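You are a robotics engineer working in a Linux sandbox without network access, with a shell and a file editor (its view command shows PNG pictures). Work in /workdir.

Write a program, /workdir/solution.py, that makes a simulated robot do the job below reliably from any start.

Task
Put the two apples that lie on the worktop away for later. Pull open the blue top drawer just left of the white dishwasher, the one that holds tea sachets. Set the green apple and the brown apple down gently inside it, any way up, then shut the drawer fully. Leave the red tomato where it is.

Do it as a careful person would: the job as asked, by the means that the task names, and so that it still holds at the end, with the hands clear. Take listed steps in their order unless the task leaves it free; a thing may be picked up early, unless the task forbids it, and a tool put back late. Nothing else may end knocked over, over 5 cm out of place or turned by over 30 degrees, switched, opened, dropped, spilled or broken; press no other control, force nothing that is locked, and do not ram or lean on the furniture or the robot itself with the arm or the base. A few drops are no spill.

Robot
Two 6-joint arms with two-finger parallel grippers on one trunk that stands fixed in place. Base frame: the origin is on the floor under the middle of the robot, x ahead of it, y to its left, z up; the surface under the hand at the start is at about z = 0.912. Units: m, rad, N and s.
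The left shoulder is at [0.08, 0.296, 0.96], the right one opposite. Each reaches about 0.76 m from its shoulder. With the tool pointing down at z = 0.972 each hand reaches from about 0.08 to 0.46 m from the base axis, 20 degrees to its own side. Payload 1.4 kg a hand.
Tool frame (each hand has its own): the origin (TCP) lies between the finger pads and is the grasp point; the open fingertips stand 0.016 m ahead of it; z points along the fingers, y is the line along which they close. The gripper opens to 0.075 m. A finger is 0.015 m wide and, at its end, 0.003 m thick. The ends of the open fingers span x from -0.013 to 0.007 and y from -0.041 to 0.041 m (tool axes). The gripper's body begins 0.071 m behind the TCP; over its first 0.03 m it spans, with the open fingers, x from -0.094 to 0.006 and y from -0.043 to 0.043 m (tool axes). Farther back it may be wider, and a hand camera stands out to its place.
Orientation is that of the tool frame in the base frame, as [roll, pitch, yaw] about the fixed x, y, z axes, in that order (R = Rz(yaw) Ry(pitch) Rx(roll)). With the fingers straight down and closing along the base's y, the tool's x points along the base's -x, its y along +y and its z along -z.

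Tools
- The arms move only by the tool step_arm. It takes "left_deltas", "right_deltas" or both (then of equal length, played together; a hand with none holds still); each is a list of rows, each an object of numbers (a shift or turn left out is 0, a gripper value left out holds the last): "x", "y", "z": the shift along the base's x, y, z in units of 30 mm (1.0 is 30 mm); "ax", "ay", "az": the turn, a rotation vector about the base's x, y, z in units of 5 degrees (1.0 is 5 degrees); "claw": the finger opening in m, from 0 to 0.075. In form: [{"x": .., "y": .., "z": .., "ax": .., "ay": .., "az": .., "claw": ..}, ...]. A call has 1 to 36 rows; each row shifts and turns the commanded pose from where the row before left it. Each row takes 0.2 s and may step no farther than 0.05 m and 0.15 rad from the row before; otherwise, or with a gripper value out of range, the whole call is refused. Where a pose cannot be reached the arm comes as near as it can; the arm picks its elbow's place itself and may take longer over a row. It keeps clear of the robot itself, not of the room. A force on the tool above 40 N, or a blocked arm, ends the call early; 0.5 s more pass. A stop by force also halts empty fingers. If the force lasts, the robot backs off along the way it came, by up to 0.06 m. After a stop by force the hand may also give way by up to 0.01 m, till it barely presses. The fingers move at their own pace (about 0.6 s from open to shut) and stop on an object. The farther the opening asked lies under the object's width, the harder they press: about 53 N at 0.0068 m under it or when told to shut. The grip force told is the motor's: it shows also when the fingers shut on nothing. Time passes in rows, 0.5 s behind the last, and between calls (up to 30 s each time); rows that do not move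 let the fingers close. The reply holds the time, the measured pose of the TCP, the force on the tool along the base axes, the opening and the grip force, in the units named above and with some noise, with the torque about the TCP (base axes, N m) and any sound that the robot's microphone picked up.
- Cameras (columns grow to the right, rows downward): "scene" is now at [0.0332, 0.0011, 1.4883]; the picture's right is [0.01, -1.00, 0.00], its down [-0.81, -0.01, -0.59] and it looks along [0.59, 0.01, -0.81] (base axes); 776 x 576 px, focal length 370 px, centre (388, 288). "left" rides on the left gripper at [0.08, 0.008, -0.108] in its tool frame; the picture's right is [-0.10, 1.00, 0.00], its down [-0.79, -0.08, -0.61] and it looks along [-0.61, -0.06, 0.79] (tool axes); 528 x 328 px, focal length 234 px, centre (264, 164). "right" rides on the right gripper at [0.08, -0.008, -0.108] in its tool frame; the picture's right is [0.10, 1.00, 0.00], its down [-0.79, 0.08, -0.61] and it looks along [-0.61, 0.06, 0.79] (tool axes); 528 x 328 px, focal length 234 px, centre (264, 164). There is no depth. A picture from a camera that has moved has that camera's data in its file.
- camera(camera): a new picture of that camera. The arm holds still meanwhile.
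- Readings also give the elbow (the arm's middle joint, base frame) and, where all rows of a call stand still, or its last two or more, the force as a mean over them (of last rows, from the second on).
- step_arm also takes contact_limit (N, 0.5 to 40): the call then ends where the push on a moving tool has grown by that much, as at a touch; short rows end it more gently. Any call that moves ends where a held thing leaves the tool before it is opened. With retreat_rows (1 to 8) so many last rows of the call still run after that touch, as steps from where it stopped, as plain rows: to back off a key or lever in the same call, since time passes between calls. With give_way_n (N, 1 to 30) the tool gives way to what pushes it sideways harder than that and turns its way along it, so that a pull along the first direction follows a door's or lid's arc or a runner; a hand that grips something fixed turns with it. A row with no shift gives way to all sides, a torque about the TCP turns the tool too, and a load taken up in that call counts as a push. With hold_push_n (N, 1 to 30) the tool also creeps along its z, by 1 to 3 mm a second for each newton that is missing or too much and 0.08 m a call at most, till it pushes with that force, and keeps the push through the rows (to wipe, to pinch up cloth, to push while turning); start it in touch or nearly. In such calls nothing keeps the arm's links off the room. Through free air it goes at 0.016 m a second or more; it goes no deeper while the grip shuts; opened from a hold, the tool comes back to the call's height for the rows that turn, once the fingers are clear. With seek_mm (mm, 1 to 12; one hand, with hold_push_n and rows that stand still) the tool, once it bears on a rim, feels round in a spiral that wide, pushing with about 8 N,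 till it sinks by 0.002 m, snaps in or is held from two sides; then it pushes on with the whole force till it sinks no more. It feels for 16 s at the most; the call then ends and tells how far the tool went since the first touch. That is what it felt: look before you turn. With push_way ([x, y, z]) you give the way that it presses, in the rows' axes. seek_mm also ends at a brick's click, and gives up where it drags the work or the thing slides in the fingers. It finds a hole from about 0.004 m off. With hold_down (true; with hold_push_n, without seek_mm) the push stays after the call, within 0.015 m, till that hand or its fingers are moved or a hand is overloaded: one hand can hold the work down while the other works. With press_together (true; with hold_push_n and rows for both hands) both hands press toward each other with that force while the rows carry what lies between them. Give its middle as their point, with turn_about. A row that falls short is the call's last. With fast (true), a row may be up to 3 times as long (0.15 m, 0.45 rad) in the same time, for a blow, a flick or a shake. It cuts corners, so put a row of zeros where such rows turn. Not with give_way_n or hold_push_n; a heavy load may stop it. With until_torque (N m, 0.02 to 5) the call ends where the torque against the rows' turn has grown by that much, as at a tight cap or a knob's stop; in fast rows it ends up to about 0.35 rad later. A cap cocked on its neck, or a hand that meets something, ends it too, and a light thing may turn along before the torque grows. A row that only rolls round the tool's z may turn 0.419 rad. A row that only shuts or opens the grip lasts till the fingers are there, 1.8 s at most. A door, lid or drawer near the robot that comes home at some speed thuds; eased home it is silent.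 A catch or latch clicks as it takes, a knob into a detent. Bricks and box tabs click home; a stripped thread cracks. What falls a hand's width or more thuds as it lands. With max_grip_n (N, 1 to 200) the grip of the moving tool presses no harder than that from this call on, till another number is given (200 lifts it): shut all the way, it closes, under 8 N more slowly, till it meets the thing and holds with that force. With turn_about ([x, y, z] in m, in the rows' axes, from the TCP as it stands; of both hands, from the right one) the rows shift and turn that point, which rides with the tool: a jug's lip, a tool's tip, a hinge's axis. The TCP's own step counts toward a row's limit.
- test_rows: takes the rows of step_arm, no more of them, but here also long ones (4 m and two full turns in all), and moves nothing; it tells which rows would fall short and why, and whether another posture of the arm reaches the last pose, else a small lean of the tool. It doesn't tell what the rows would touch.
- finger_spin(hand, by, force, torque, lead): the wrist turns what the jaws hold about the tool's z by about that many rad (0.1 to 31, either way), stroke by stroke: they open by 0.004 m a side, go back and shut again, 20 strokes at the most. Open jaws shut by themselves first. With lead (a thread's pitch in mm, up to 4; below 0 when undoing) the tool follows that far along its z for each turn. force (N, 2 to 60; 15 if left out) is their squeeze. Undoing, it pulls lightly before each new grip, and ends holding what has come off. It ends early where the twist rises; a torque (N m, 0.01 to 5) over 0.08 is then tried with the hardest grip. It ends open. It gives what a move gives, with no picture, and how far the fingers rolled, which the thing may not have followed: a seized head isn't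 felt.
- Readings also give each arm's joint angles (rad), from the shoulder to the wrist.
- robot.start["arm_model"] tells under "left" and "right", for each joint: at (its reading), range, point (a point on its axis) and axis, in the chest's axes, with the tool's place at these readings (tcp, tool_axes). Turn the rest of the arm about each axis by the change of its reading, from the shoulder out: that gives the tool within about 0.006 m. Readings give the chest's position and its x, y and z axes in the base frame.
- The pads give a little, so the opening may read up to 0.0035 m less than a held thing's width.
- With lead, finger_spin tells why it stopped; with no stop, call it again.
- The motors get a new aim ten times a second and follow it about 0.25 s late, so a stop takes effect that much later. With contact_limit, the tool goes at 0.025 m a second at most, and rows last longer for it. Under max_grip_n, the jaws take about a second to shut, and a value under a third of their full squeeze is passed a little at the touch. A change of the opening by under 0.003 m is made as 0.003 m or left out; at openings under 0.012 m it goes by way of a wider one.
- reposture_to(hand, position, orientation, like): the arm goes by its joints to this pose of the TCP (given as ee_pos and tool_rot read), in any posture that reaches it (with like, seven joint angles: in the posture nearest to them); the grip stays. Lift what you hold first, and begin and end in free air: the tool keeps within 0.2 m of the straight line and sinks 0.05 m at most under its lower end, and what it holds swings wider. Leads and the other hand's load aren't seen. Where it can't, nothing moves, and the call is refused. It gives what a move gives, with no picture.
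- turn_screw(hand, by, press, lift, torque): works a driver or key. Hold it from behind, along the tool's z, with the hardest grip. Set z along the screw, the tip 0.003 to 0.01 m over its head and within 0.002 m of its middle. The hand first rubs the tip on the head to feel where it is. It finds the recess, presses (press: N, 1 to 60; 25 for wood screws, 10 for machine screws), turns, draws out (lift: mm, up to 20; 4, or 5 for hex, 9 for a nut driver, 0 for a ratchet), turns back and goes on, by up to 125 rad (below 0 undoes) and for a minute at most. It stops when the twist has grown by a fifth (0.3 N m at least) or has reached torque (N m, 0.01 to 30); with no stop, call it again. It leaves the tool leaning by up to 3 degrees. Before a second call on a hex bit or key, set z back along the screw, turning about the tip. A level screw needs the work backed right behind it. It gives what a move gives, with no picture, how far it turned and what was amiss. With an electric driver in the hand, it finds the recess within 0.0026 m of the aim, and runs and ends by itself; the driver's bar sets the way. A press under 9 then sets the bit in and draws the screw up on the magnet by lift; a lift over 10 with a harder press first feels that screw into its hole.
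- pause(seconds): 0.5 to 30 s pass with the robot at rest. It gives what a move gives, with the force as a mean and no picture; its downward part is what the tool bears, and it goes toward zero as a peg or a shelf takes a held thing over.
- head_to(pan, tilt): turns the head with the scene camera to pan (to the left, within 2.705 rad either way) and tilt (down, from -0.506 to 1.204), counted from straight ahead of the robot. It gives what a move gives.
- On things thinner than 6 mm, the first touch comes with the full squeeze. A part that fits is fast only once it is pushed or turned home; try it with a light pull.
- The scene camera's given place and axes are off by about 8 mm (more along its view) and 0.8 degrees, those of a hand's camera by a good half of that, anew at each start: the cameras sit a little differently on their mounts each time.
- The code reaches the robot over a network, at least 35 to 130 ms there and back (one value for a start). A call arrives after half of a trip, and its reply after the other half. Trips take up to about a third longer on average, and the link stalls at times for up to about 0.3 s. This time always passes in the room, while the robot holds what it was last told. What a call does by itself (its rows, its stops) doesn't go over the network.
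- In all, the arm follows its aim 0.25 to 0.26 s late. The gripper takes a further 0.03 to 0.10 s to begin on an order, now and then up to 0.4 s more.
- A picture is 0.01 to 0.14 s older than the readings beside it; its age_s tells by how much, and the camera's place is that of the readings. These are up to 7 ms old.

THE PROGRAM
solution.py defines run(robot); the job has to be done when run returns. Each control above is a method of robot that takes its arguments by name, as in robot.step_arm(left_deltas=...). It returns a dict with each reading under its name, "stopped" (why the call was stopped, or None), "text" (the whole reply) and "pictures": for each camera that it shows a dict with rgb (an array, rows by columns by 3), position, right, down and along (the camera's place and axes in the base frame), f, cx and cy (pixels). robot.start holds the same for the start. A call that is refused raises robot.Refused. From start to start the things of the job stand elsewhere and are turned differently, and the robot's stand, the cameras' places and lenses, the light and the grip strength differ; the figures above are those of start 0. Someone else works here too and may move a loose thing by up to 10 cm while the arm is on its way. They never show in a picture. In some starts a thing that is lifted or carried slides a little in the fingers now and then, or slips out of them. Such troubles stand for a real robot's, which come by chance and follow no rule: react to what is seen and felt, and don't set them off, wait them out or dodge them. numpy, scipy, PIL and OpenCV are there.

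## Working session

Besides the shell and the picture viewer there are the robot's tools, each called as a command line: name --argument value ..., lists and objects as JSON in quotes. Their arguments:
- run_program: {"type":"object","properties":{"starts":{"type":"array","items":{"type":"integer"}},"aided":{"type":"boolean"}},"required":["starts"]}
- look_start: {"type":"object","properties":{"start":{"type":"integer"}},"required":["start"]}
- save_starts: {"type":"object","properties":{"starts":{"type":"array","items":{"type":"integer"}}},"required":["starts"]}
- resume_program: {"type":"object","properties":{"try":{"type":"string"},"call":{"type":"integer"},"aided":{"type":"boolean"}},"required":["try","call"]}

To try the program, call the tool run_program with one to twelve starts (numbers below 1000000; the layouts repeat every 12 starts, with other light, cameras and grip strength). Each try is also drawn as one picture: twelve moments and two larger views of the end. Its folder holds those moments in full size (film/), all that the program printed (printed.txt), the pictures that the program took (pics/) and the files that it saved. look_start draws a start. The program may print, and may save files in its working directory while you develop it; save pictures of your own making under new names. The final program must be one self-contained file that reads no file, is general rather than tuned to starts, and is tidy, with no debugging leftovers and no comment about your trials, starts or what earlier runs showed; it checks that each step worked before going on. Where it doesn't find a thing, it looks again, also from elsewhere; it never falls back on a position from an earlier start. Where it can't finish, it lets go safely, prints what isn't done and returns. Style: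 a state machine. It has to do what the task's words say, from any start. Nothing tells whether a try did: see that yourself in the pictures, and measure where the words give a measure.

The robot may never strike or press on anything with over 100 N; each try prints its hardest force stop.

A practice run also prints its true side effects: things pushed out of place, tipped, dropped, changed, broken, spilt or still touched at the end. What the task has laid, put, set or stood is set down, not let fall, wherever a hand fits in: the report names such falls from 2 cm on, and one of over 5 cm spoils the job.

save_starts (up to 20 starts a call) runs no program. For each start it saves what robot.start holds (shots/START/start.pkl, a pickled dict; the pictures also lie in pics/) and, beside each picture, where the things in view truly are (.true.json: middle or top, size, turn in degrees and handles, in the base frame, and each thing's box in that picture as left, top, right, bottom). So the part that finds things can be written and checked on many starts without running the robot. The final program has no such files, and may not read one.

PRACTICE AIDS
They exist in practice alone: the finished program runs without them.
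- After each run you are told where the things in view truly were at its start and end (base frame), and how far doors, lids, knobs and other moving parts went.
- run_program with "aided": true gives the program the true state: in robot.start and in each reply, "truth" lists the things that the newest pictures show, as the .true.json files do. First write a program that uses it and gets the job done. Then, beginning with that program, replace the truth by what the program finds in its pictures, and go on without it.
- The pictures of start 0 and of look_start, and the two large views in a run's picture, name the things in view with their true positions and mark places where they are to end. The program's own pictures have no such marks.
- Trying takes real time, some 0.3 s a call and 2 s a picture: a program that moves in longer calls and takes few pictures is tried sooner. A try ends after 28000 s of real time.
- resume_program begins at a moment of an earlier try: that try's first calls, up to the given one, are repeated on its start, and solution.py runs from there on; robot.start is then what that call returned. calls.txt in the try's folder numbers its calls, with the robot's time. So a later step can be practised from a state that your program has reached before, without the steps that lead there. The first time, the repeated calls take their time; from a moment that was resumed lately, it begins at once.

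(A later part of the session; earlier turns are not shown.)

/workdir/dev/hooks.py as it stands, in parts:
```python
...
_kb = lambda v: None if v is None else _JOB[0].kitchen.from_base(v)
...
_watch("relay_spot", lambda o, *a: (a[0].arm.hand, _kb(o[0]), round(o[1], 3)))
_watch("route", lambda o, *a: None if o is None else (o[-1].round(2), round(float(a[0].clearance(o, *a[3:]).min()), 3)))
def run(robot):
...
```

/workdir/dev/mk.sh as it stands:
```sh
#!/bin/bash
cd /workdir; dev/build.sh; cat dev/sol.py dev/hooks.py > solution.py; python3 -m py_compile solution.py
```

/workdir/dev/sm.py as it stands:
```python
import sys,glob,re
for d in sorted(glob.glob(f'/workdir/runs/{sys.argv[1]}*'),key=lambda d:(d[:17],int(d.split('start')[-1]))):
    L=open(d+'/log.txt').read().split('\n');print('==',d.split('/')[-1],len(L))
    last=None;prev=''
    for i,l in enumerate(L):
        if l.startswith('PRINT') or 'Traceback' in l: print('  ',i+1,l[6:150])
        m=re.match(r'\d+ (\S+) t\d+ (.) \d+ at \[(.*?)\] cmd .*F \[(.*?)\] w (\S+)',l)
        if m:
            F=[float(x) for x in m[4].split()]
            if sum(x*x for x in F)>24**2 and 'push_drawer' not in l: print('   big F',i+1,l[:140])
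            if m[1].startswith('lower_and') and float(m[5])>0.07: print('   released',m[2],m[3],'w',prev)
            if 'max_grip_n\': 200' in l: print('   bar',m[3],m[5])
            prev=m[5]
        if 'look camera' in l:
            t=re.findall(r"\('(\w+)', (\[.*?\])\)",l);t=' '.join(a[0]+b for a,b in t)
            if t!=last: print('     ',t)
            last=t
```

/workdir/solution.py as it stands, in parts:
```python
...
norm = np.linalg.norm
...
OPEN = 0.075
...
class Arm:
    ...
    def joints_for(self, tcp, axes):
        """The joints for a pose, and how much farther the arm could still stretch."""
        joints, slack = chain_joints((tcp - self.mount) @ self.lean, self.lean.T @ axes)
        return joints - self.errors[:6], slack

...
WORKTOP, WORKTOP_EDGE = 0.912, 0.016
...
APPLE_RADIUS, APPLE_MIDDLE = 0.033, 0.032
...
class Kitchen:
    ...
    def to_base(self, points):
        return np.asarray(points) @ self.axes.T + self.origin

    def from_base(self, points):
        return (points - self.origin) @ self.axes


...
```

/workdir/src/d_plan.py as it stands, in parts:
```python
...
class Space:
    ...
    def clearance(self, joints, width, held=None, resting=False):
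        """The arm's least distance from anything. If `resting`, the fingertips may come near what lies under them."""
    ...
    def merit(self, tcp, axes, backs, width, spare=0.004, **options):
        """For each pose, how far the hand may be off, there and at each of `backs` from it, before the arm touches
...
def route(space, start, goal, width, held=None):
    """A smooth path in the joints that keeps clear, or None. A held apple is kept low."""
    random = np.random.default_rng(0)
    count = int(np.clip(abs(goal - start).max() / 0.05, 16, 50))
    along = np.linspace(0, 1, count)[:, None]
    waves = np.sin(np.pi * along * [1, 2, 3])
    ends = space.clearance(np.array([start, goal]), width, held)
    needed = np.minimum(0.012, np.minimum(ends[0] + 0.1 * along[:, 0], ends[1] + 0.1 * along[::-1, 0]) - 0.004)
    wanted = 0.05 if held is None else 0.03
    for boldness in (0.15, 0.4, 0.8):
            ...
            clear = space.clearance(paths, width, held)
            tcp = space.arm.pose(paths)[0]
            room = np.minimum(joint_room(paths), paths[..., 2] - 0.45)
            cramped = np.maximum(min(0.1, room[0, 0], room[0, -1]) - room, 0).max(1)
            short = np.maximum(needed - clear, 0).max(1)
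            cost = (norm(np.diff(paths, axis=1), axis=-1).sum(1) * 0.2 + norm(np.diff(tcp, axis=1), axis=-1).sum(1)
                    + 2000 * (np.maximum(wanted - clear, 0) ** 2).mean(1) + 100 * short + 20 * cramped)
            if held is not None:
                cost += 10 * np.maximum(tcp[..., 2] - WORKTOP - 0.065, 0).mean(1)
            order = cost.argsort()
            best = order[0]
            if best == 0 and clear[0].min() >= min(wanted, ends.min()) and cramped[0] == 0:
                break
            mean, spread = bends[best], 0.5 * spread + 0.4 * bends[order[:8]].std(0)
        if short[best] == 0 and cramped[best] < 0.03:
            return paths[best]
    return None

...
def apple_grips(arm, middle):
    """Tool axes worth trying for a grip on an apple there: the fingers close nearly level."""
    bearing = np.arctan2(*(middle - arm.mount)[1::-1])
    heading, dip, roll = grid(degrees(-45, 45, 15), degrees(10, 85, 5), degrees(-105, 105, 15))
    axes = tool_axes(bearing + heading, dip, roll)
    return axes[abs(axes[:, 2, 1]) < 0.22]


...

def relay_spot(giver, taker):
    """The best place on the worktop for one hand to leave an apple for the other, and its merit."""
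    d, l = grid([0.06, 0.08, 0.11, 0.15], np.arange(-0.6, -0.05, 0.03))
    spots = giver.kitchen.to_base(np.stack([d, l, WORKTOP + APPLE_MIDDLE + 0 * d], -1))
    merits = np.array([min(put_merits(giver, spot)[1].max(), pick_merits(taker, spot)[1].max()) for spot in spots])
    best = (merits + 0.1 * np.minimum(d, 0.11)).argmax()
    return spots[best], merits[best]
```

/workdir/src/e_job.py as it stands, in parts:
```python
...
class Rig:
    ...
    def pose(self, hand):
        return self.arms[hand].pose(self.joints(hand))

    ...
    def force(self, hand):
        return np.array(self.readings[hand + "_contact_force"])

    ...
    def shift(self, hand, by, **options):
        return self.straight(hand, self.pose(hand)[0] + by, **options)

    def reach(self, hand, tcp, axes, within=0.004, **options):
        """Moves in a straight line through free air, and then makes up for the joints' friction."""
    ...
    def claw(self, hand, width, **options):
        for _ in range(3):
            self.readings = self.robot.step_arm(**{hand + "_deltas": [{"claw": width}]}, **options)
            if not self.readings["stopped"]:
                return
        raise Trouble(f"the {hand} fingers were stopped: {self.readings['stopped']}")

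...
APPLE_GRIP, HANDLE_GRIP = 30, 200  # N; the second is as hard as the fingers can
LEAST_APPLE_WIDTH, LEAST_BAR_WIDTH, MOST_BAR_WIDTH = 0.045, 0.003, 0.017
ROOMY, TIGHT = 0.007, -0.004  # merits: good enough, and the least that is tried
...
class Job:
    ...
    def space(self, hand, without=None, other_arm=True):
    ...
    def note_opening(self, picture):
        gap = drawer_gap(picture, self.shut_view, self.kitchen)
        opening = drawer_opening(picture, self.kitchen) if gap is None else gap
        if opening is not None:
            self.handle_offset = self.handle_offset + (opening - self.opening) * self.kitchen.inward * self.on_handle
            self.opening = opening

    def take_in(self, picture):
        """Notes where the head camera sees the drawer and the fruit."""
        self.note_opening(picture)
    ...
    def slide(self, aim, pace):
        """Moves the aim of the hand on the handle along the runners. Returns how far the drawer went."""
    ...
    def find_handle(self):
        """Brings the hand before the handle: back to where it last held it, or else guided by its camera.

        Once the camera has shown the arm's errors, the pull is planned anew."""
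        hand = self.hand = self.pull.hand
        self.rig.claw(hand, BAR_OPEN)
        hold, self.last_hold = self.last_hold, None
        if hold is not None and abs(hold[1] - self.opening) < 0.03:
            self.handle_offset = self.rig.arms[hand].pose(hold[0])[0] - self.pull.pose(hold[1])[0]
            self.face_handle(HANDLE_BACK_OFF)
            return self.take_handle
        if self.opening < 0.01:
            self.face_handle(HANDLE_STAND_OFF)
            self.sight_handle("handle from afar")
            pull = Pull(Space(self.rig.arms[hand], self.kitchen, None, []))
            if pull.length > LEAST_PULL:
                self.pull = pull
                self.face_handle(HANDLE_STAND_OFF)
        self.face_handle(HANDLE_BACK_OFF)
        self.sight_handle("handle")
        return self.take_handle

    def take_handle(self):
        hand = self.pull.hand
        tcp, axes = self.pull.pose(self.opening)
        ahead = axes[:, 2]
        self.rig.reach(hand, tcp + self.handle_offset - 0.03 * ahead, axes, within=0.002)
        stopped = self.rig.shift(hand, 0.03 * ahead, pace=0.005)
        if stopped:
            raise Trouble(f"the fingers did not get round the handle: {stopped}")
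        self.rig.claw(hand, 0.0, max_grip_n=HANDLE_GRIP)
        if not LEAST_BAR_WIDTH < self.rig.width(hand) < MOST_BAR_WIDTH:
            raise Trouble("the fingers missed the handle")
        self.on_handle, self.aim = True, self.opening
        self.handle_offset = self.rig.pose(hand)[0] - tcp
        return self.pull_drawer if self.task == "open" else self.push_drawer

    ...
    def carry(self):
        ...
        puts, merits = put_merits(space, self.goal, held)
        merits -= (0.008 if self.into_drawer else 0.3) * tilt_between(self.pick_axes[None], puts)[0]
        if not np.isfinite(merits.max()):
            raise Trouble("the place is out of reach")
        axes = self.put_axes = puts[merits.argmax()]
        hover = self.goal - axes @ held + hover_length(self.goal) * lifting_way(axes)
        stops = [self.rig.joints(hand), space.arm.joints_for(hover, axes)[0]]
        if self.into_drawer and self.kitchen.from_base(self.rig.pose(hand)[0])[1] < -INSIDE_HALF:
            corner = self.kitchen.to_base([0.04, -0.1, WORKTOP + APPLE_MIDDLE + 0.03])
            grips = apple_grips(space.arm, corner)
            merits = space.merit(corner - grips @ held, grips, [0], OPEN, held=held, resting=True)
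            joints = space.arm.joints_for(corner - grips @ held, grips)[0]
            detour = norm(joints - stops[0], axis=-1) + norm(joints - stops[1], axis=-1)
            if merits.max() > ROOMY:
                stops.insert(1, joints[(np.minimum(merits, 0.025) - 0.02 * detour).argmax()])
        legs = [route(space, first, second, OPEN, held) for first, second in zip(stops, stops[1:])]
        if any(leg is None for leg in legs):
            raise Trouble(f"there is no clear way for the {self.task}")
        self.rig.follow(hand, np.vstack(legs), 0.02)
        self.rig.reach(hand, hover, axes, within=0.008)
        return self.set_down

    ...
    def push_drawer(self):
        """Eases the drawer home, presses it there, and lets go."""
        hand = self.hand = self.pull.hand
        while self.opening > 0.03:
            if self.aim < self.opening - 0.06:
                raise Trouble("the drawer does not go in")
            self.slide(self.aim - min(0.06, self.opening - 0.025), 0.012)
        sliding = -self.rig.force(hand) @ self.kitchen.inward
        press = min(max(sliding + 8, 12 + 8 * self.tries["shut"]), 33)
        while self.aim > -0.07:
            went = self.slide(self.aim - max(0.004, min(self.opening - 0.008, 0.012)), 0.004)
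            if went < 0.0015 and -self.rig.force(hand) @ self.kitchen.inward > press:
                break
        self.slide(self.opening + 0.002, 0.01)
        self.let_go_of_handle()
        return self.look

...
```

```bash
cd /workdir; python3 - <<'EOF'
def rep(a,b,n=1):
    global s
    assert s.count(a)==n,(a,s.count(a))
    s=s.replace(a,b)
def between(a,b,new):
    global s
    i=s.index(a);j=s.index(b,i)
    s=s[:i]+new+s[j:]
p='/workdir/src/d_plan.py';s=open(p).read()
rep('''A held apple is kept low."""''','''A held apple is kept low, and not over the floor."""''')
rep('''                cost += 10 * np.maximum(tcp[..., 2] - WORKTOP - 0.065, 0).mean(1)
''','''                d, l, z = np.moveaxis(space.kitchen.from_base(tcp), -1, 0)
                over_floor = np.clip(np.minimum(0.07 - d, -0.07 - l), 0, 0.06)
                cost += 10 * (np.maximum(z - WORKTOP - 0.06, 0) + over_floor).mean(1)
''')
rep('''def relay_spot(''','''def corner_joints(space, start, goal, held):
    """The joints for a held apple low over the worktop behind the drawer, on its way there; None if out of reach."""
    for d, l in ((0.07, -0.06), (0.06, -0.09), (0.04, -0.1), (0.03, -0.07)):
        corner = space.kitchen.to_base([d, l, WORKTOP + APPLE_MIDDLE + 0.025])
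        grips = apple_grips(space.arm, corner)
        merits = space.merit(corner - grips @ held, grips, [0], OPEN, held=held, resting=True)
        if merits.max() > ROOMY:
            joints = space.arm.joints_for(corner - grips @ held, grips)[0]
            detour = norm(joints - start, axis=-1) + norm(joints - goal, axis=-1)
            return joints[(np.minimum(merits, 0.025) - 0.02 * detour - (merits < ROOMY)).argmax()]
    return None


def relay_spot(''')
open(p,'w').write(s)
p='/workdir/src/e_job.py';s=open(p).read()
between('''            corner = self.kitchen.to_base([0.04''','''        legs = [route''','''            corner = corner_joints(space, *stops, held)
            if corner is not None:
                stops.insert(1, corner)
''')
rep('''        if opening is not None:
            self.handle_offset = self.handle_offset + (opening - self.opening) * self.kitchen.inward * self.on_handle
            self.opening = opening
''','''        if opening is not None:
            if self.on_handle:
                self.handle_offset = self.handle_offset + (opening - self.opening) * self.kitchen.inward
                self.aim += opening - self.opening
            self.opening = opening
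''')
rep('''        self.rig.claw(hand, 0.0, max_grip_n=HANDLE_GRIP)
''','''        if -self.rig.force(hand) @ ahead > 18:
            self.rig.shift(hand, -0.01 * ahead)
        self.rig.claw(hand, 0.0, max_grip_n=HANDLE_GRIP)
''')
rep('0.045, 0.003, 0.017','0.045, 0.003, 0.02')
rep('''        sliding = -self.rig.force(hand) @ self.kitchen.inward
        press = min(max(sliding + 8, 12 + 8 * self.tries["shut"]), 33)
''','''        press = min(max(push() + 8, 12 + 8 * self.tries["shut"]), 33)
''')
rep('''        hand = self.hand = self.pull.hand
        while self.opening > 0.03:''','''        self.hand = self.pull.hand

        def push():
            return -self.rig.force(self.hand) @ self.kitchen.inward

        while self.opening > 0.03:''')
rep('if went < 0.0015 and -self.rig.force(hand) @ self.kitchen.inward > press:','if went < 0.0015 and push() > press:')
rep('''        self.slide(self.opening + 0.002, 0.01)
''','''        while push() > 8 and self.aim < self.opening + 0.01:
            self.slide(self.aim + 0.005, 0.005)
''')
open(p,'w').write(s)
p='/workdir/dev/hooks.py';s=open(p).read()
rep('''round(float(a[0].clearance(o, *a[3:]).min()), 3)))''','''round(float(a[0].clearance(o, *a[3:]).min()), 3), (_kb(a[0].arm.pose(o[np.linspace(0, len(o) - 1, 6).astype(int)])[0]) * 1000).round().astype(int).tolist() if len(a) > 4 else ""))''')
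open(p,'w').write(s)
EOF
dev/mk.sh; cd /tmp && python3 -c "import runpy; runpy.run_path('/workdir/solution.py')"
```

```text
(no output)
```

run_program --starts '[0,3,4,5,8,9,11]' --aided true

```text
start 0: the program ran to its end; ended at 177 s after 126 calls; force stops 0; side effects: none; picture: runs/025_start0/film.png
truly, at the start (base frame, m): toaster drawer middle [0.811, -0.109, 0.771], slid to 0.0 (shut 0.0, open 0.34); greening apple middle [0.568, -0.22, 0.94], turned -19.0 degrees; russet apple middle [0.509, -0.315, 0.94], turned 74.0 degrees; dishwasher start button middle [0.229, -0.413, 0.806], slid to -0.0 (shut 0.0, open 0.002); dishwasher cancel button middle [0.275, -0.367, 0.806], slid to -0.0 (shut 0.0, open 0.002); dishwasher quick button middle [0.332, -0.31, 0.806], slid to -0.0 (shut 0.0, open 0.002); dishwasher normal button middle [0.36, -0.282, 0.806], slid to -0.0 (shut 0.0, open 0.002); dishwasher heavy button middle [0.388, -0.254, 0.806], slid to -0.0 (shut 0.0, open 0.002); plum tomato middle [0.626, -0.43, 0.932], turned -134.0 degrees
truly, at the end (base frame, m): toaster drawer middle [0.811, -0.109, 0.771], slid to 0.0001 (shut 0.0, open 0.34); dishwasher start button middle [0.229, -0.413, 0.806], slid to -0.0 (shut 0.0, open 0.002); dishwasher heavy button middle [0.388, -0.254, 0.806], slid to -0.0 (shut 0.0, open 0.002); dishwasher cancel button middle [0.275, -0.367, 0.806], slid to -0.0 (shut 0.0, open 0.002); dishwasher quick button middle [0.332, -0.31, 0.806], slid to -0.0 (shut 0.0, open 0.002); dishwasher normal button middle [0.36, -0.282, 0.806], slid to -0.0 (shut 0.0, open 0.002)
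truly, parts that move: toaster drawer slides from 0 (shut) to 340 (open) mm: 0 at the start, 0 to 276.7 on the way, 0.1 at the end; dishwasher start button slides from 0 (shut) to 2 (open) mm: -0 at the start, -0 to -0 on the way, -0 at the end; dishwasher cancel button slides from 0 (shut) to 2 (open) mm: -0 at the start, -0 to -0 on the way, -0 at the end; dishwasher quick button slides from 0 (shut) to 2 (open) mm: -0 at the start, -0 to -0 on the way, -0 at the end; dishwasher normal button slides from 0 (shut) to 2 (open) mm: -0 at the start, -0 to -0 on the way, -0 at the end; dishwasher heavy button slides from 0 (shut) to 2 (open) mm: -0 at the start, -0 to -0 on the way, -0 at the end; disposer switch turns from -24 (shut) to 24 (open) degrees: -24 at the start, -24 to -24 on the way, -24 at the end; small pull-out board slides from 0 (shut) to 300 (open) mm: 0 at the start, 0 to 0 on the way, 0 at the end
done: both apples are in the shut drawer

start 3: the program ran to its end; ended at 179 s after 124 calls; force stops 0; side effects: none; picture: runs/025_start3/film.png
truly, at the start (base frame, m): toaster drawer middle [0.776, -0.145, 0.771], slid to 0.0 (shut 0.0, open 0.34); greening apple middle [0.441, -0.28, 0.94], turned -117.0 degrees; russet apple middle [0.429, -0.411, 0.94], turned 81.0 degrees; dishwasher start button middle [0.194, -0.448, 0.806], slid to -0.0 (shut 0.0, open 0.002); dishwasher cancel button middle [0.24, -0.402, 0.806], slid to -0.0 (shut 0.0, open 0.002); dishwasher quick button middle [0.296, -0.346, 0.806], slid to -0.0 (shut 0.0, open 0.002); dishwasher normal button middle [0.325, -0.317, 0.806], slid to -0.0 (shut 0.0, open 0.002); dishwasher heavy button middle [0.353, -0.289, 0.806], slid to -0.0 (shut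 0.0, open 0.002); disposer switch middle [0.038, -0.626, 0.791], turned to -24.0 degrees (shut -24.0, open 24.0); plum tomato middle [0.577, -0.55, 0.932], turned -134.0 degrees
truly, at the end (base frame, m): toaster drawer middle [0.776, -0.145, 0.771], slid to 0.0 (shut 0.0, open 0.34)
truly, parts that move: toaster drawer slides from 0 (shut) to 340 (open) mm: 0 at the start, 0 to 278.1 on the way, 0 at the end; dishwasher start button slides from 0 (shut) to 2 (open) mm: -0 at the start, -0 to -0 on the way, -0 at the end; dishwasher cancel button slides from 0 (shut) to 2 (open) mm: -0 at the start, -0 to -0 on the way, -0 at the end; dishwasher quick button slides from 0 (shut) to 2 (open) mm: -0 at the start, -0 to -0 on the way, -0 at the end; dishwasher normal button slides from 0 (shut) to 2 (open) mm: -0 at the start, -0 to -0 on the way, -0 at the end; dishwasher heavy button slides from 0 (shut) to 2 (open) mm: -0 at the start, -0 to -0 on the way, -0 at the end; disposer switch turns from -24 (shut) to 24 (open) degrees: -24 at the start, -24 to -24 on the way, -24 at the end; small pull-out board slides from 0 (shut) to 300 (open) mm: 0 at the start, 0 to 0 on the way, 0 at the end
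done: both apples are in the shut drawer

start 4: the program ran to its end; ended at 222 s after 141 calls; force stops 0; side effects: none; picture: runs/025_start4/film.png
truly, at the start (base frame, m): toaster drawer middle [0.811, -0.109, 0.771], slid to 0.0 (shut 0.0, open 0.34); greening apple middle [0.421, -0.318, 0.94], turned 143.0 degrees; russet apple middle [0.297, -0.461, 0.94], turned 59.0 degrees; dishwasher start button middle [0.229, -0.413, 0.806], slid to -0.0 (shut 0.0, open 0.002); dishwasher cancel button middle [0.275, -0.367, 0.806], slid to -0.0 (shut 0.0, open 0.002); plum tomato middle [0.473, -0.583, 0.932], turned -134.0 degrees; dishwasher quick button middle [0.332, -0.31, 0.806], slid to -0.0 (shut 0.0, open 0.002); dishwasher normal button middle [0.36, -0.282, 0.806], slid to -0.0 (shut 0.0, open 0.002); dishwasher heavy button middle [0.388, -0.254, 0.806], slid to -0.0 (shut 0.0, open 0.002)
truly, at the end (base frame, m): toaster drawer middle [0.811, -0.109, 0.771], slid to 0.0001 (shut 0.0, open 0.34); plum tomato middle [0.473, -0.583, 0.932], turned -134.0 degrees; dishwasher heavy button middle [0.388, -0.254, 0.806], slid to -0.0 (shut 0.0, open 0.002); dishwasher start button middle [0.229, -0.413, 0.806], slid to -0.0 (shut 0.0, open 0.002); dishwasher cancel button middle [0.275, -0.367, 0.806], slid to -0.0 (shut 0.0, open 0.002); dishwasher normal button middle [0.36, -0.282, 0.806], slid to -0.0 (shut 0.0, open 0.002)
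truly, parts that move: toaster drawer slides from 0 (shut) to 340 (open) mm: 0 at the start, 0 to 278.6 on the way, 0.1 at the end; dishwasher start button slides from 0 (shut) to 2 (open) mm: -0 at the start, -0 to -0 on the way, -0 at the end; dishwasher cancel button slides from 0 (shut) to 2 (open) mm: -0 at the start, -0 to -0 on the way, -0 at the end; dishwasher quick button slides from 0 (shut) to 2 (open) mm: -0 at the start, -0 to -0 on the way, -0 at the end; dishwasher normal button slides from 0 (shut) to 2 (open) mm: -0 at the start, -0 to -0 on the way, -0 at the end; dishwasher heavy button slides from 0 (shut) to 2 (open) mm: -0 at the start, -0 to -0 on the way, -0 at the end; small pull-out board slides from 0 (shut) to 300 (open) mm: 0 at the start, 0 to 0 on the way, 0 at the end; microwave stop key slides from 0 (shut) to 2 (open) mm: -0 at the start, -0 to -0 on the way, -0 at the end
pick: the green apple has been moved
done: both apples are in the shut drawer

start 5: the program ran to its end; ended at 274 s after 193 calls; force stops 0; side effects: none; picture: runs/025_start5/film.png
truly, at the start (base frame, m): toaster drawer middle [0.601, 0.496, 0.771], slid to 0.0 (shut 0.0, open 0.34); greening apple middle [0.503, 0.087, 0.94], turned 172.0 degrees; russet apple middle [0.571, -0.092, 0.94], turned -89.0 degrees; dishwasher start button middle [0.404, -0.13, 0.806], slid to -0.0 (shut 0.0, open 0.002); dishwasher cancel button middle [0.404, -0.065, 0.806], slid to -0.0 (shut 0.0, open 0.002); dishwasher quick button middle [0.404, 0.015, 0.806], slid to -0.0 (shut 0.0, open 0.002); pull-out pantry middle [-0.105, 0.79, 0.806], slid to 0.0 (shut 0.0, open 0.5); dishwasher normal button middle [0.404, 0.055, 0.806], slid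 to -0.0 (shut 0.0, open 0.002); dishwasher heavy button middle [0.404, 0.095, 0.806], slid to -0.0 (shut 0.0, open 0.002); microwave door middle [0.556, 0.753, 1.054], turned to 0.0 degrees (shut 0.0, open 95.0)
truly, at the end (base frame, m): toaster drawer middle [0.601, 0.496, 0.771], slid to 0.0 (shut 0.0, open 0.34); greening apple middle [0.54, 0.55, 0.779], turned -55.0 degrees; russet apple middle [0.558, 0.457, 0.779], turned -10.0 degrees; microwave door middle [0.556, 0.753, 1.054], turned to 0.0 degrees (shut 0.0, open 95.0); microwave four key middle [0.65, 0.584, 1.03], slid to -0.0 (shut 0.0, open 0.002); microwave one key middle [0.65, 0.584, 1.053], slid to -0.0 (shut 0.0, open 0.002); microwave seven key middle [0.65, 0.584, 1.008], slid to -0.0 (shut 0.0, open 0.002); microwave drink key middle [0.65, 0.584, 1.075], slid to -0.0 (shut 0.0, open 0.002); microwave popcorn key middle [0.65, 0.584, 1.098], slid to -0.0 (shut 0.0, open 0.002); microwave stop key middle [0.65, 0.584, 0.963], slid to -0.0 (shut 0.0, open 0.002); microwave five key middle [0.662, 0.566, 1.03], slid to -0.0 (shut 0.0, open 0.002); microwave two key middle [0.662, 0.566, 1.053], slid to -0.0 (shut 0.0, open 0.002); microwave eight key middle [0.662, 0.566, 1.008], slid to -0.0 (shut 0.0, open 0.002); microwave soup key middle [0.662, 0.566, 1.075], slid to -0.0 (shut 0.0, open 0.002); microwave zero key middle [0.662, 0.566, 0.985], slid to -0.0 (shut 0.0, open 0.002); microwave potato key middle [0.662, 0.566, 1.098], slid to -0.0 (shut 0.0, open 0.002)
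truly, parts that move: toaster drawer slides from 0 (shut) to 340 (open) mm: 0 at the start, 0 to 234.3 on the way, 0 at the end; dishwasher start button slides from 0 (shut) to 2 (open) mm: -0 at the start, -0 to -0 on the way, -0 at the end; dishwasher cancel button slides from 0 (shut) to 2 (open) mm: -0 at the start, -0 to -0 on the way, -0 at the end; dishwasher quick button slides from 0 (shut) to 2 (open) mm: -0 at the start, -0 to -0 on the way, -0 at the end; pull-out pantry slides from 0 (shut) to 500 (open) mm: 0 at the start, 0 to 0 on the way, 0 at the end; dishwasher normal button slides from 0 (shut) to 2 (open) mm: -0 at the start, -0 to -0 on the way, -0 at the end; dishwasher heavy button slides from 0 (shut) to 2 (open) mm: -0 at the start, -0 to -0 on the way, -0 at the end; microwave door turns from 0 (shut) to 95 (open) degrees: 0 at the start, 0 to 0 on the way, 0 at the end
pick: the brown apple has been moved
done: both apples are in the shut drawer

start 8: the program ran to its end; ended at 205 s after 138 calls; force stops 0; side effects: none; picture: runs/025_start8/film.png
truly, at the start (base frame, m): toaster drawer middle [0.811, -0.109, 0.771], slid to 0.0 (shut 0.0, open 0.34); greening apple middle [0.573, -0.354, 0.94], turned 96.0 degrees; russet apple middle [0.28, -0.498, 0.94], turned 48.0 degrees; dishwasher start button middle [0.229, -0.413, 0.806], slid to -0.0 (shut 0.0, open 0.002); dishwasher cancel button middle [0.275, -0.367, 0.806], slid to -0.0 (shut 0.0, open 0.002); plum tomato middle [0.474, -0.582, 0.932], turned -134.0 degrees; dishwasher quick button middle [0.332, -0.31, 0.806], slid to -0.0 (shut 0.0, open 0.002); dishwasher normal button middle [0.36, -0.282, 0.806], slid to -0.0 (shut 0.0, open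 0.002); dishwasher heavy button middle [0.388, -0.254, 0.806], slid to -0.0 (shut 0.0, open 0.002)
truly, at the end (base frame, m): toaster drawer middle [0.811, -0.109, 0.771], slid to 0.0 (shut 0.0, open 0.34); plum tomato middle [0.474, -0.582, 0.932], turned -134.0 degrees; dishwasher start button middle [0.229, -0.413, 0.806], slid to -0.0 (shut 0.0, open 0.002); dishwasher heavy button middle [0.388, -0.254, 0.806], slid to -0.0 (shut 0.0, open 0.002); dishwasher cancel button middle [0.275, -0.367, 0.806], slid to -0.0 (shut 0.0, open 0.002); dishwasher normal button middle [0.36, -0.282, 0.806], slid to -0.0 (shut 0.0, open 0.002)
truly, parts that move: toaster drawer slides from 0 (shut) to 340 (open) mm: 0 at the start, 0 to 278.5 on the way, 0 at the end; dishwasher start button slides from 0 (shut) to 2 (open) mm: -0 at the start, -0 to -0 on the way, -0 at the end; dishwasher cancel button slides from 0 (shut) to 2 (open) mm: -0 at the start, -0 to -0 on the way, -0 at the end; dishwasher quick button slides from 0 (shut) to 2 (open) mm: -0 at the start, -0 to -0 on the way, -0 at the end; dishwasher normal button slides from 0 (shut) to 2 (open) mm: -0 at the start, -0 to -0 on the way, -0 at the end; dishwasher heavy button slides from 0 (shut) to 2 (open) mm: -0 at the start, -0 to -0 on the way, -0 at the end; disposer switch turns from -24 (shut) to 24 (open) degrees: -24 at the start, -24 to -24 on the way, -24 at the end; small pull-out board slides from 0 (shut) to 300 (open) mm: 0 at the start, 0 to 0 on the way, 0 at the end
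pick: the green apple has been moved
done: both apples are in the shut drawer

start 9: the program ran to its end; ended at 196 s after 141 calls; force stops 0; side effects: none; picture: runs/025_start9/film.png
truly, at the start (base frame, m): toaster drawer middle [0.811, -0.109, 0.771], slid to 0.0 (shut 0.0, open 0.34); greening apple middle [0.603, -0.23, 0.94], turned 130.0 degrees; russet apple middle [0.406, -0.439, 0.94], turned 7.0 degrees; dishwasher start button middle [0.229, -0.413, 0.806], slid to -0.0 (shut 0.0, open 0.002); dishwasher cancel button middle [0.275, -0.367, 0.806], slid to -0.0 (shut 0.0, open 0.002); dishwasher quick button middle [0.332, -0.31, 0.806], slid to -0.0 (shut 0.0, open 0.002); dishwasher normal button middle [0.36, -0.282, 0.806], slid to -0.0 (shut 0.0, open 0.002); dishwasher heavy button middle [0.388, -0.254, 0.806], slid to -0.0 (shut 0.0, open 0.002); plum tomato middle [0.61, -0.512, 0.932], turned -134.0 degrees
truly, at the end (base frame, m): toaster drawer middle [0.811, -0.109, 0.771], slid to 0.0002 (shut 0.0, open 0.34); dishwasher heavy button middle [0.388, -0.254, 0.806], slid to -0.0 (shut 0.0, open 0.002); dishwasher start button middle [0.229, -0.413, 0.806], slid to -0.0 (shut 0.0, open 0.002); dishwasher cancel button middle [0.275, -0.367, 0.806], slid to -0.0 (shut 0.0, open 0.002); plum tomato middle [0.61, -0.512, 0.932], turned -134.0 degrees
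truly, parts that move: toaster drawer slides from 0 (shut) to 340 (open) mm: 0 at the start, 0 to 277.3 on the way, 0.2 at the end; dishwasher start button slides from 0 (shut) to 2 (open) mm: -0 at the start, -0 to -0 on the way, -0 at the end; dishwasher cancel button slides from 0 (shut) to 2 (open) mm: -0 at the start, -0 to -0 on the way, -0 at the end; dishwasher quick button slides from 0 (shut) to 2 (open) mm: -0 at the start, -0 to -0 on the way, -0 at the end; dishwasher normal button slides from 0 (shut) to 2 (open) mm: -0 at the start, -0 to -0 on the way, -0 at the end; dishwasher heavy button slides from 0 (shut) to 2 (open) mm: -0 at the start, -0 to -0 on the way, -0 at the end; disposer switch turns from -24 (shut) to 24 (open) degrees: -24 at the start, -24 to -24 on the way, -24 at the end; small pull-out board slides from 0 (shut) to 300 (open) mm: 0 at the start, 0 to 0 on the way, 0 at the end
pick: the brown apple is not where it was
done: both apples are in the shut drawer

start 11: the program ran to its end; ended at 190 s after 131 calls; force stops 0; side effects: none; picture: runs/025_start11/film.png
truly, at the start (base frame, m): toaster drawer middle [0.811, -0.109, 0.771], slid to 0.0 (shut 0.0, open 0.34); greening apple middle [0.668, -0.339, 0.94], turned 9.0 degrees; russet apple middle [0.535, -0.446, 0.94], turned 45.0 degrees; dishwasher start button middle [0.229, -0.413, 0.806], slid to -0.0 (shut 0.0, open 0.002); dishwasher cancel button middle [0.275, -0.367, 0.806], slid to -0.0 (shut 0.0, open 0.002); dishwasher quick button middle [0.332, -0.31, 0.806], slid to -0.0 (shut 0.0, open 0.002); dishwasher normal button middle [0.36, -0.282, 0.806], slid to -0.0 (shut 0.0, open 0.002); disposer switch middle [0.074, -0.591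, 0.791], turned to -24.0 degrees (shut -24.0, open 24.0); dishwasher heavy button middle [0.388, -0.254, 0.806], slid to -0.0 (shut 0.0, open 0.002); plum tomato middle [0.599, -0.501, 0.932], turned -134.0 degrees
truly, at the end (base frame, m): toaster drawer middle [0.811, -0.109, 0.771], slid to 0.0001 (shut 0.0, open 0.34); dishwasher heavy button middle [0.388, -0.254, 0.806], slid to -0.0 (shut 0.0, open 0.002); dishwasher normal button middle [0.36, -0.282, 0.806], slid to -0.0 (shut 0.0, open 0.002)
truly, parts that move: toaster drawer slides from 0 (shut) to 340 (open) mm: 0 at the start, 0 to 277.6 on the way, 0.1 at the end; dishwasher start button slides from 0 (shut) to 2 (open) mm: -0 at the start, -0 to -0 on the way, -0 at the end; dishwasher cancel button slides from 0 (shut) to 2 (open) mm: -0 at the start, -0 to -0 on the way, -0 at the end; dishwasher quick button slides from 0 (shut) to 2 (open) mm: -0 at the start, -0 to -0 on the way, -0 at the end; dishwasher normal button slides from 0 (shut) to 2 (open) mm: -0 at the start, -0 to -0 on the way, -0 at the end; disposer switch turns from -24 (shut) to 24 (open) degrees: -24 at the start, -24 to -24 on the way, -24 at the end; dishwasher heavy button slides from 0 (shut) to 2 (open) mm: -0 at the start, -0 to -0 on the way, -0 at the end; small pull-out board slides from 0 (shut) to 300 (open) mm: 0 at the start, 0 to 0 on the way, 0 at the end
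done: both apples are in the shut drawer
```

```bash
cd /workdir; python3 dev/sm.py 025; cp -r src src_v25; cat src/[a-e]_*.py > dev/keep_v25.py
```

```text
== 025_start0 202
      t[0.211, 0.001, 0.771] g[0.117, -0.249, 0.94] r[0.143, -0.358, 0.94]
   bar -0.0024 -0.0288  0.7833 0.0089
      t[-0.065, 0.001, 0.771] g[0.117, -0.249, 0.94] r[0.143, -0.358, 0.94]
      t[-0.065, 0.001, 0.771] g[-0.048, -0.032, 0.779] r[0.143, -0.358, 0.94]
      t[-0.065, 0.001, 0.771] g[-0.048, -0.031, 0.779] r[-0.143, -0.043, 0.779]
      t[0.211, 0.001, 0.771] g[0.228, -0.032, 0.779] r[0.133, -0.043, 0.779]
   201 done: both apples are in the shut drawer
== 025_start3 200
      t[0.211, 0.001, 0.771] g[0.07, -0.331, 0.94] r[0.154, -0.433, 0.94]
   bar -0.0012 -0.0268  0.7811 0.0085
      t[-0.067, 0.001, 0.771] g[0.07, -0.331, 0.94] r[0.154, -0.433, 0.94]
      t[-0.066, 0.001, 0.771] g[-0.047, -0.04, 0.779] r[0.154, -0.433, 0.94]
      t[-0.065, 0.002, 0.771] g[-0.047, -0.04, 0.779] r[-0.146, -0.043, 0.779]
      t[0.211, 0.001, 0.771] g[0.229, -0.041, 0.779] r[0.131, -0.044, 0.779]
   199 done: both apples are in the shut drawer
== 025_start4 230
      t[0.211, 0.0, 0.771] g[0.083, -0.423, 0.94] r[0.096, -0.612, 0.94]
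   bar  0.0034 -0.0286  0.7788 0.0092
      t[-0.067, 0.001, 0.771] g[0.083, -0.423, 0.94] r[0.096, -0.612, 0.94]
   70 pick: the green apple has been moved
      t[-0.067, 0.001, 0.771] g[0.163, -0.399, 0.94] r[0.096, -0.612, 0.94]
      t[-0.067, 0.001, 0.771] g[-0.052, -0.044, 0.779] r[0.096, -0.612, 0.94]
      t[-0.067, 0.001, 0.771] g[-0.052, -0.044, 0.779] r[-0.146, -0.046, 0.779]
   bar -0.2791 -0.0275  0.7798 0.0091
      t[0.211, 0.0, 0.771] g[0.226, -0.046, 0.779] r[0.132, -0.046, 0.779]
   229 done: both apples are in the shut drawer
== 025_start5 306
      t[0.212, -0.0, 0.771] g[0.114, -0.409, 0.94] r[0.182, -0.588, 0.94]
   bar 0.0018 0.0099 0.786  0.0075
      t[-0.022, -0.0, 0.771] g[0.114, -0.409, 0.94] r[0.182, -0.588, 0.94]
      t[-0.021, -0.0, 0.771] g[-0.083, 0.054, 0.779] r[0.182, -0.588, 0.94]
   129 pick: the brown apple has been moved
      t[-0.021, -0.0, 0.771] g[-0.083, 0.054, 0.779] r[0.196, -0.65, 0.94]
      t[-0.021, -0.0, 0.771] g[-0.083, 0.054, 0.779] r[0.111, -0.601, 0.94]
      t[-0.015, -0.0, 0.771] g[-0.077, 0.054, 0.779] r[-0.057, -0.041, 0.779]
   bar -0.2285  0.0092  0.7851 0.0065
      t[0.212, -0.0, 0.771] g[0.151, 0.054, 0.779] r[0.169, -0.039, 0.779]
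   305 done: both apples are in the shut drawer
== 025_start8 224
      t[0.211, 0.0, 0.771] g[0.215, -0.341, 0.94] r[0.109, -0.65, 0.94]
   bar  0.0003 -0.022   0.7814 0.0084
      t[-0.067, 0.001, 0.771] g[0.215, -0.341, 0.94] r[0.109, -0.65, 0.94]
   66 pick: the green apple has been moved
      t[-0.067, 0.002, 0.771] g[0.185, -0.268, 0.94] r[0.109, -0.65, 0.94]
      t[-0.066, 0.001, 0.771] g[-0.053, -0.039, 0.779] r[0.109, -0.65, 0.94]
      t[-0.066, 0.001, 0.771] g[-0.053, -0.039, 0.779] r[-0.15, -0.042, 0.779]
      t[0.211, 0.0, 0.771] g[0.225, -0.039, 0.779] r[0.128, -0.043, 0.779]
   223 done: both apples are in the shut drawer
== 025_start9 229
      t[0.212, -0.001, 0.771] g[0.15, -0.234, 0.94] r[0.159, -0.521, 0.94]
   bar -0.0003 -0.0239  0.7816 0.009
      t[-0.065, -0.001, 0.771] g[0.15, -0.234, 0.94] r[0.159, -0.521, 0.94]
      t[-0.064, 0.0, 0.771] g[-0.052, -0.035, 0.779] r[0.159, -0.521, 0.94]
   133 pick: the brown apple is not where it was
      t[-0.064, -0.001, 0.771] g[-0.052, -0.035, 0.779] r[0.241, -0.55, 0.94]
      t[-0.064, -0.001, 0.771] g[-0.052, -0.035, 0.779] r[-0.145, -0.044, 0.779]
      t[0.212, -0.001, 0.771] g[0.225, -0.036, 0.779] r[0.132, -0.043, 0.779]
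   228 done: both apples are in the shut drawer
== 025_start11 207
      t[0.211, 0.001, 0.771] g[0.272, -0.263, 0.94] r[0.253, -0.433, 0.94]
   bar -0.0006 -0.0189  0.7824 0.0083
      t[-0.067, 0.001, 0.771] g[0.272, -0.263, 0.94] r[0.253, -0.433, 0.94]
      t[-0.067, 0.001, 0.771] g[-0.048, -0.04, 0.779] r[0.253, -0.433, 0.94]
      t[-0.066, 0.002, 0.771] g[-0.048, -0.041, 0.779] r[-0.146, -0.045, 0.779]
      t[0.211, 0.001, 0.771] g[0.228, -0.041, 0.779] r[0.131, -0.046, 0.779]
   206 done: both apples are in the shut drawer
```

```bash
cd /workdir; grep -n "drawer_spot\|relay_spot" runs/025_start5/log.txt runs/025_start4/log.txt | cut -d: -f2- | cut -c1-110; awk 'NR>=232 && NR<=268' runs/025_start5/log.txt | grep -v hand_mounting | cut -c1-215; grep -h "route.*\[\[" runs/025_start{0,4,8,11}/log.txt | sed 's/.*\]), //' | cut -c1-150
```

```text
58:    drawer_spot ('left', ([-0.087,  0.06 ,  0.783]), (0.017)) 2.8s
59:    drawer_spot ('right', ([-0.127, -0.06 ,  0.783]), (-inf)) 0.1s
121:    drawer_spot ('left', ([-0.066, -0.04 ,  0.783]), (0.029)) 2.7s
122:    drawer_spot ('right', ([-0.126, -0.06 ,  0.783]), (-inf)) 0.1s
139:    drawer_spot ('left', ([-0.066, -0.04 ,  0.783]), (0.029)) 3.0s
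140:    drawer_spot ('right', ([-0.126, -0.06 ,  0.783]), (-inf)) 0.1s
141:    relay_spot ('right', ([ 0.11 , -0.6  ,  0.944]), (0.031)) 4.0s
204:    drawer_spot ('left', ([-0.066, -0.04 ,  0.783]), (0.029)) 2.7s
205:    drawer_spot ('right', ([-0.126, -0.06 ,  0.783]), (-inf)) 0.1s
58:    drawer_spot ('left', ([-0.031,  0.02 ,  0.783]), (0.019)) 1.5s
59:    drawer_spot ('right', ([-0.051, -0.04 ,  0.783]), (0.01)) 0.7s
80:    drawer_spot ('left', ([-0.032,  0.02 ,  0.783]), (0.019)) 1.4s
81:    drawer_spot ('right', ([-0.052, -0.04 ,  0.783]), (0.011)) 0.6s
112:    drawer_spot ('right', ([-0.052, -0.04 ,  0.783]), (0.007)) 1.5s
139:    drawer_spot ('left', ([-0.112,  0.06 ,  0.783]), (0.017)) 2.0s
140:    drawer_spot ('right', ([-0.152, -0.04 ,  0.783]), (0.01)) 0.8s
    apple_near (([ 0.1105, -0.5969,  0.9792]), ([-0.0024,  0.0007, -0.0048]), ([0.88, 0.85, 0.99, 1.  , 0.02, 0.85])) 0.2s
138 carry camera scene [('toaste', [-0.021, -0.0, 0.771]), ('greeni', [-0.083, 0.054, 0.779]), ('russet', [0.108, -0.596, 0.973])]
    fruit_on_worktop {} 0.4s
    route (([ 0.27,  0.21,  1.72,  0.67,  0.33, -0.75]), 0.024, [[112, -599, 975], [152, -507, 976], [176, -381, 976], [167, -259, 974], [130, -151, 970], [70, -61, 964]]) 0.1s
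    route (([ 0.49, -0.19,  2.18,  0.76,  0.24, -1.04]), 0.024, [[70, -61, 964], [44, -67, 974], [8, -63, 969], [-28, -67, 956], [-53, -72, 946], [-75, -60, 938]]) 0.4s
139 carry t208 l 36 at [-0.063  -0.0712  0.964 ] cmd [-172.   535.8  -34.2] got [-172.3  532.6  -12.9] F [ 4. -1.  1.] w 0.063 27.1   
140 carry t209 l 1 at [-0.0744 -0.0646  0.9585] cmd [-12.4   8.6  -4.2] got [-11.5   6.8  -5.2] F [2. 0. 0.] w 0.063 26.7   
141 carry t210 l 2 at [-0.0752 -0.0595  0.9426] cmd [ -0.7   5.  -20.3] got [ -1.    5.4 -15.9] F [-0. -1. -0.] w 0.063 26.8   
142 sight_held_apple<set_down camera left [('toaste', [-0.021, -0.0, 0.771]), ('greeni', [-0.083, 0.054, 0.779]), ('russet', [-0.075, -0.061, 0.946])]
    apple_near (([-0.0776, -0.0597,  0.9474]), ([-0.0017,  0.0013, -0.0049]), ([0.71, 0.95, 0.87, 1.  , 0.4 , 0.75])) 0.2s
143 set_down t214 l 12 at [-0.0652 -0.0453  0.8037] cmd [   7.3   16.8 -139.5] got [   8.7   15.2 -138.9] F [-1. -2.  2.] w 0.063 26.6   
144 set_down t215 l 2 at [-0.0651 -0.0437  0.7919] cmd [  0.6   1.4 -11.9] got [ -0.1   1.7 -11.8] F [ 0. -1.  1.] w 0.063 26.3   
145 lower<set_down t216 l 1 at [-0.0653 -0.0434  0.7869] cmd [-0.  0. -5.] got [-0.2  0.4 -5. ] F [ 0. -1.  2.] w 0.063 26.4   
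146 lower<set_down t216 l 1 at [-0.0656 -0.0432  0.7818] cmd [-0.  0. -5.] got [-0.4  0.2 -5. ] F [ 1. -1.  1.] w 0.063 26.4   
147 lower<set_down t217 l 1 at [-0.0632 -0.0416  0.7789] cmd [-0.  0. -5.] got [ 2.4  1.6 -2.9] F [ 0. -0.  4.] w 0.063 26.2   
148 lower<set_down t218 l 1 at [-0.0593 -0.0395  0.7774] cmd [-0.  0. -5.] got [ 3.9  2.1 -1.5] F [-3. -2.  5.] w 0.063 27.0   
149 lower<set_down t219 l 1 at [-0.0572 -0.0368  0.7761] cmd [-0.  0. -5.] got [ 2.1  2.7 -1.2] F [-4. -2.  9.] w 0.063 26.1   
150 lower<set_down t220 l 1 at [-0.0526 -0.0364  0.7757] cmd [-0.  0. -5.] got [ 4.5  0.4 -0.4] F [-3. -4. 12.] w 0.063 27.0   
151 release<set_down t221 l 1 at [-0.0526 -0.036   0.7764] cmd [ 0.1 -0.1  8. ] got [-0.   0.4  0.7] F [1. 1. 1.] w 0.063 26.4   
152 release<set_down t222 l 1 at [-0.0545 -0.0372  0.7756] cmd [0. 0. 0.] got [-1.9 -1.2 -0.8] F [-0. -1.  2.] w 0.075 0.1   
153 set_down t223 l 2 at [-0.0637 -0.0426  0.7822] cmd [ 0.1 -0.1 15. ] got [-9.1 -5.4  6.5] F [-0.  0. -3.] w 0.075 0.1   
154 set_down t224 l 6 at [-0.0585 -0.0439  0.8344] cmd [ 6.1 -1.7 52.8] got [ 5.8 -1.7 52. ] F [-0.  1. -1.] w 0.075 0.1   
155 set_down t227 l 8 at [-0.0743 -0.0586  0.9376] cmd [-15.3 -15.6 103.6] got [-14.8 -15.5 103.2] F [-1.  1. -1.] w 0.075 0.1   
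    route (([ 0.8, -0.6,  1.8,  1. ,  0. ,  0. ]), 0.04, '') 0.1s
156 travel<park<look t229 l 9 at [-0.1559 -0.0198  1.1449] cmd [-83.9  36.2 206.8] got [-80.8  37.8 210.5] F [ 1. -2. -5.] w 0.075 0.0   
157 look camera scene [('toaste', [-0.015, -0.0, 0.771]), ('greeni', [-0.077, 0.054, 0.779]), ('russet', [-0.057, -0.041, 0.779])]
    drawer_gap (None, (0.15346532)) 0.1s
    drawer_opening ((0.2279999999999998), (0.2329999999999998)) 0.0s
    fruit_on_worktop {'tomato': ([ 0.302, -0.56 ,  0.933])} 0.3s
    apples_in_drawer ({'green apple': ([-0.076,  0.057,  0.783]), 'brown apple': ([-0.061, -0.036,  0.783])}, [0.82, 0.64]) 0.1s
158 find_handle t233 l 1 at [-0.156  -0.0199  1.1462] cmd [0. 0. 0.] got [-0.1 -0.1  1.3] F [ 1. -1. -1.] w 0.03 0.0   
    route (([ 1.41,  0.32,  2.17,  0.75, -0.26, -0.11]), 0.017, '') 0.5s
159 travel<face_handle<find_handle t236 l 13 at [-0.2405  0.0189  0.8243] cmd [ -89.5   41.5 -326.6] got [ -90.9   44.2 -325.3] F [ 1. -4.  2.] w 0.027 0.1   
160 face_handle<find_handle t237 l 1 at [-0.2392  0.0158  0.8221] cmd [ 1.4 -2.7 -1.3] got [ 1.3 -3.2 -2.3] F [1. 2. 1.] w 0.027 0.1   
161 take_handle t238 l 1 at [-0.2375  0.0149  0.8142] cmd [ 2.5 -1.2 -8.6] got [ 1.6 -0.8 -8. ] F [-1.  1.  3.] w 0.027 0.1   
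0.024, [[113, -252, 977], [112, -212, 976], [108, -172, 974], [100, -133, 972], [87, -95, 969], [71, -59, 965]]) 0.2s
0.024, [[71, -59, 965], [28, -40, 973], [-30, -40, 955], [-46, -54, 946], [-36, -62, 949], [-65, -70, 937]]) 0.9s
0.024, [[144, -359, 968], [145, -296, 968], [138, -233, 967], [124, -172, 966], [102, -113, 966], [72, -58, 965]]) 0.1s
0.024, [[72, -58, 965], [5, -41, 970], [-43, -43, 949], [-62, -46, 941], [-87, -46, 947], [-145, -69, 937]]) 1.2s
0.024, [[154, -400, 967], [153, -316, 977], [130, -243, 978], [114, -173, 975], [101, -108, 972], [69, -62, 963]]) 0.8s
0.024, [[69, -62, 963], [29, -42, 971], [-27, -42, 953], [-42, -55, 946], [-31, -63, 950], [-58, -74, 936]]) 1.1s
0.024, [[94, -615, 971], [148, -520, 992], [177, -407, 1001], [175, -286, 999], [139, -167, 985], [70, -61, 963]]) 0.2s
0.024, [[70, -61, 963], [12, -71, 992], [-53, -67, 984], [-100, -67, 951], [-123, -73, 930], [-147, -73, 936]]) 0.9s
0.024, [[182, -273, 970], [146, -213, 972], [119, -152, 970], [101, -112, 970], [87, -89, 969], [71, -59, 963]]) 0.6s
0.024, [[71, -59, 963], [31, -39, 971], [-26, -40, 953], [-41, -54, 945], [-30, -61, 949], [-57, -71, 935]]) 1.0s
0.024, [[104, -648, 971], [160, -562, 989], [193, -457, 997], [195, -311, 996], [159, -193, 986], [69, -61, 963]]) 0.1s
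0.024, [[69, -61, 963], [12, -73, 992], [-55, -69, 982], [-103, -69, 948], [-124, -75, 928], [-147, -73, 936]]) 0.9s
0.024, [[268, -272, 975], [239, -224, 973], [204, -178, 971], [164, -135, 969], [119, -96, 967], [70, -62, 965]]) 0.1s
0.024, [[70, -62, 965], [91, -45, 998], [12, -42, 988], [-37, -53, 985], [-25, -55, 983], [-57, -72, 938]]) 0.4s
0.021, [[250, -434, 972], [244, -355, 971], [223, -275, 970], [186, -197, 969], [136, -124, 967], [71, -59, 964]]) 0.5s
0.024, [[71, -59, 964], [-10, -45, 964], [-74, -41, 941], [-110, -44, 930], [-127, -53, 937], [-146, -70, 936]]) 1.3s
```

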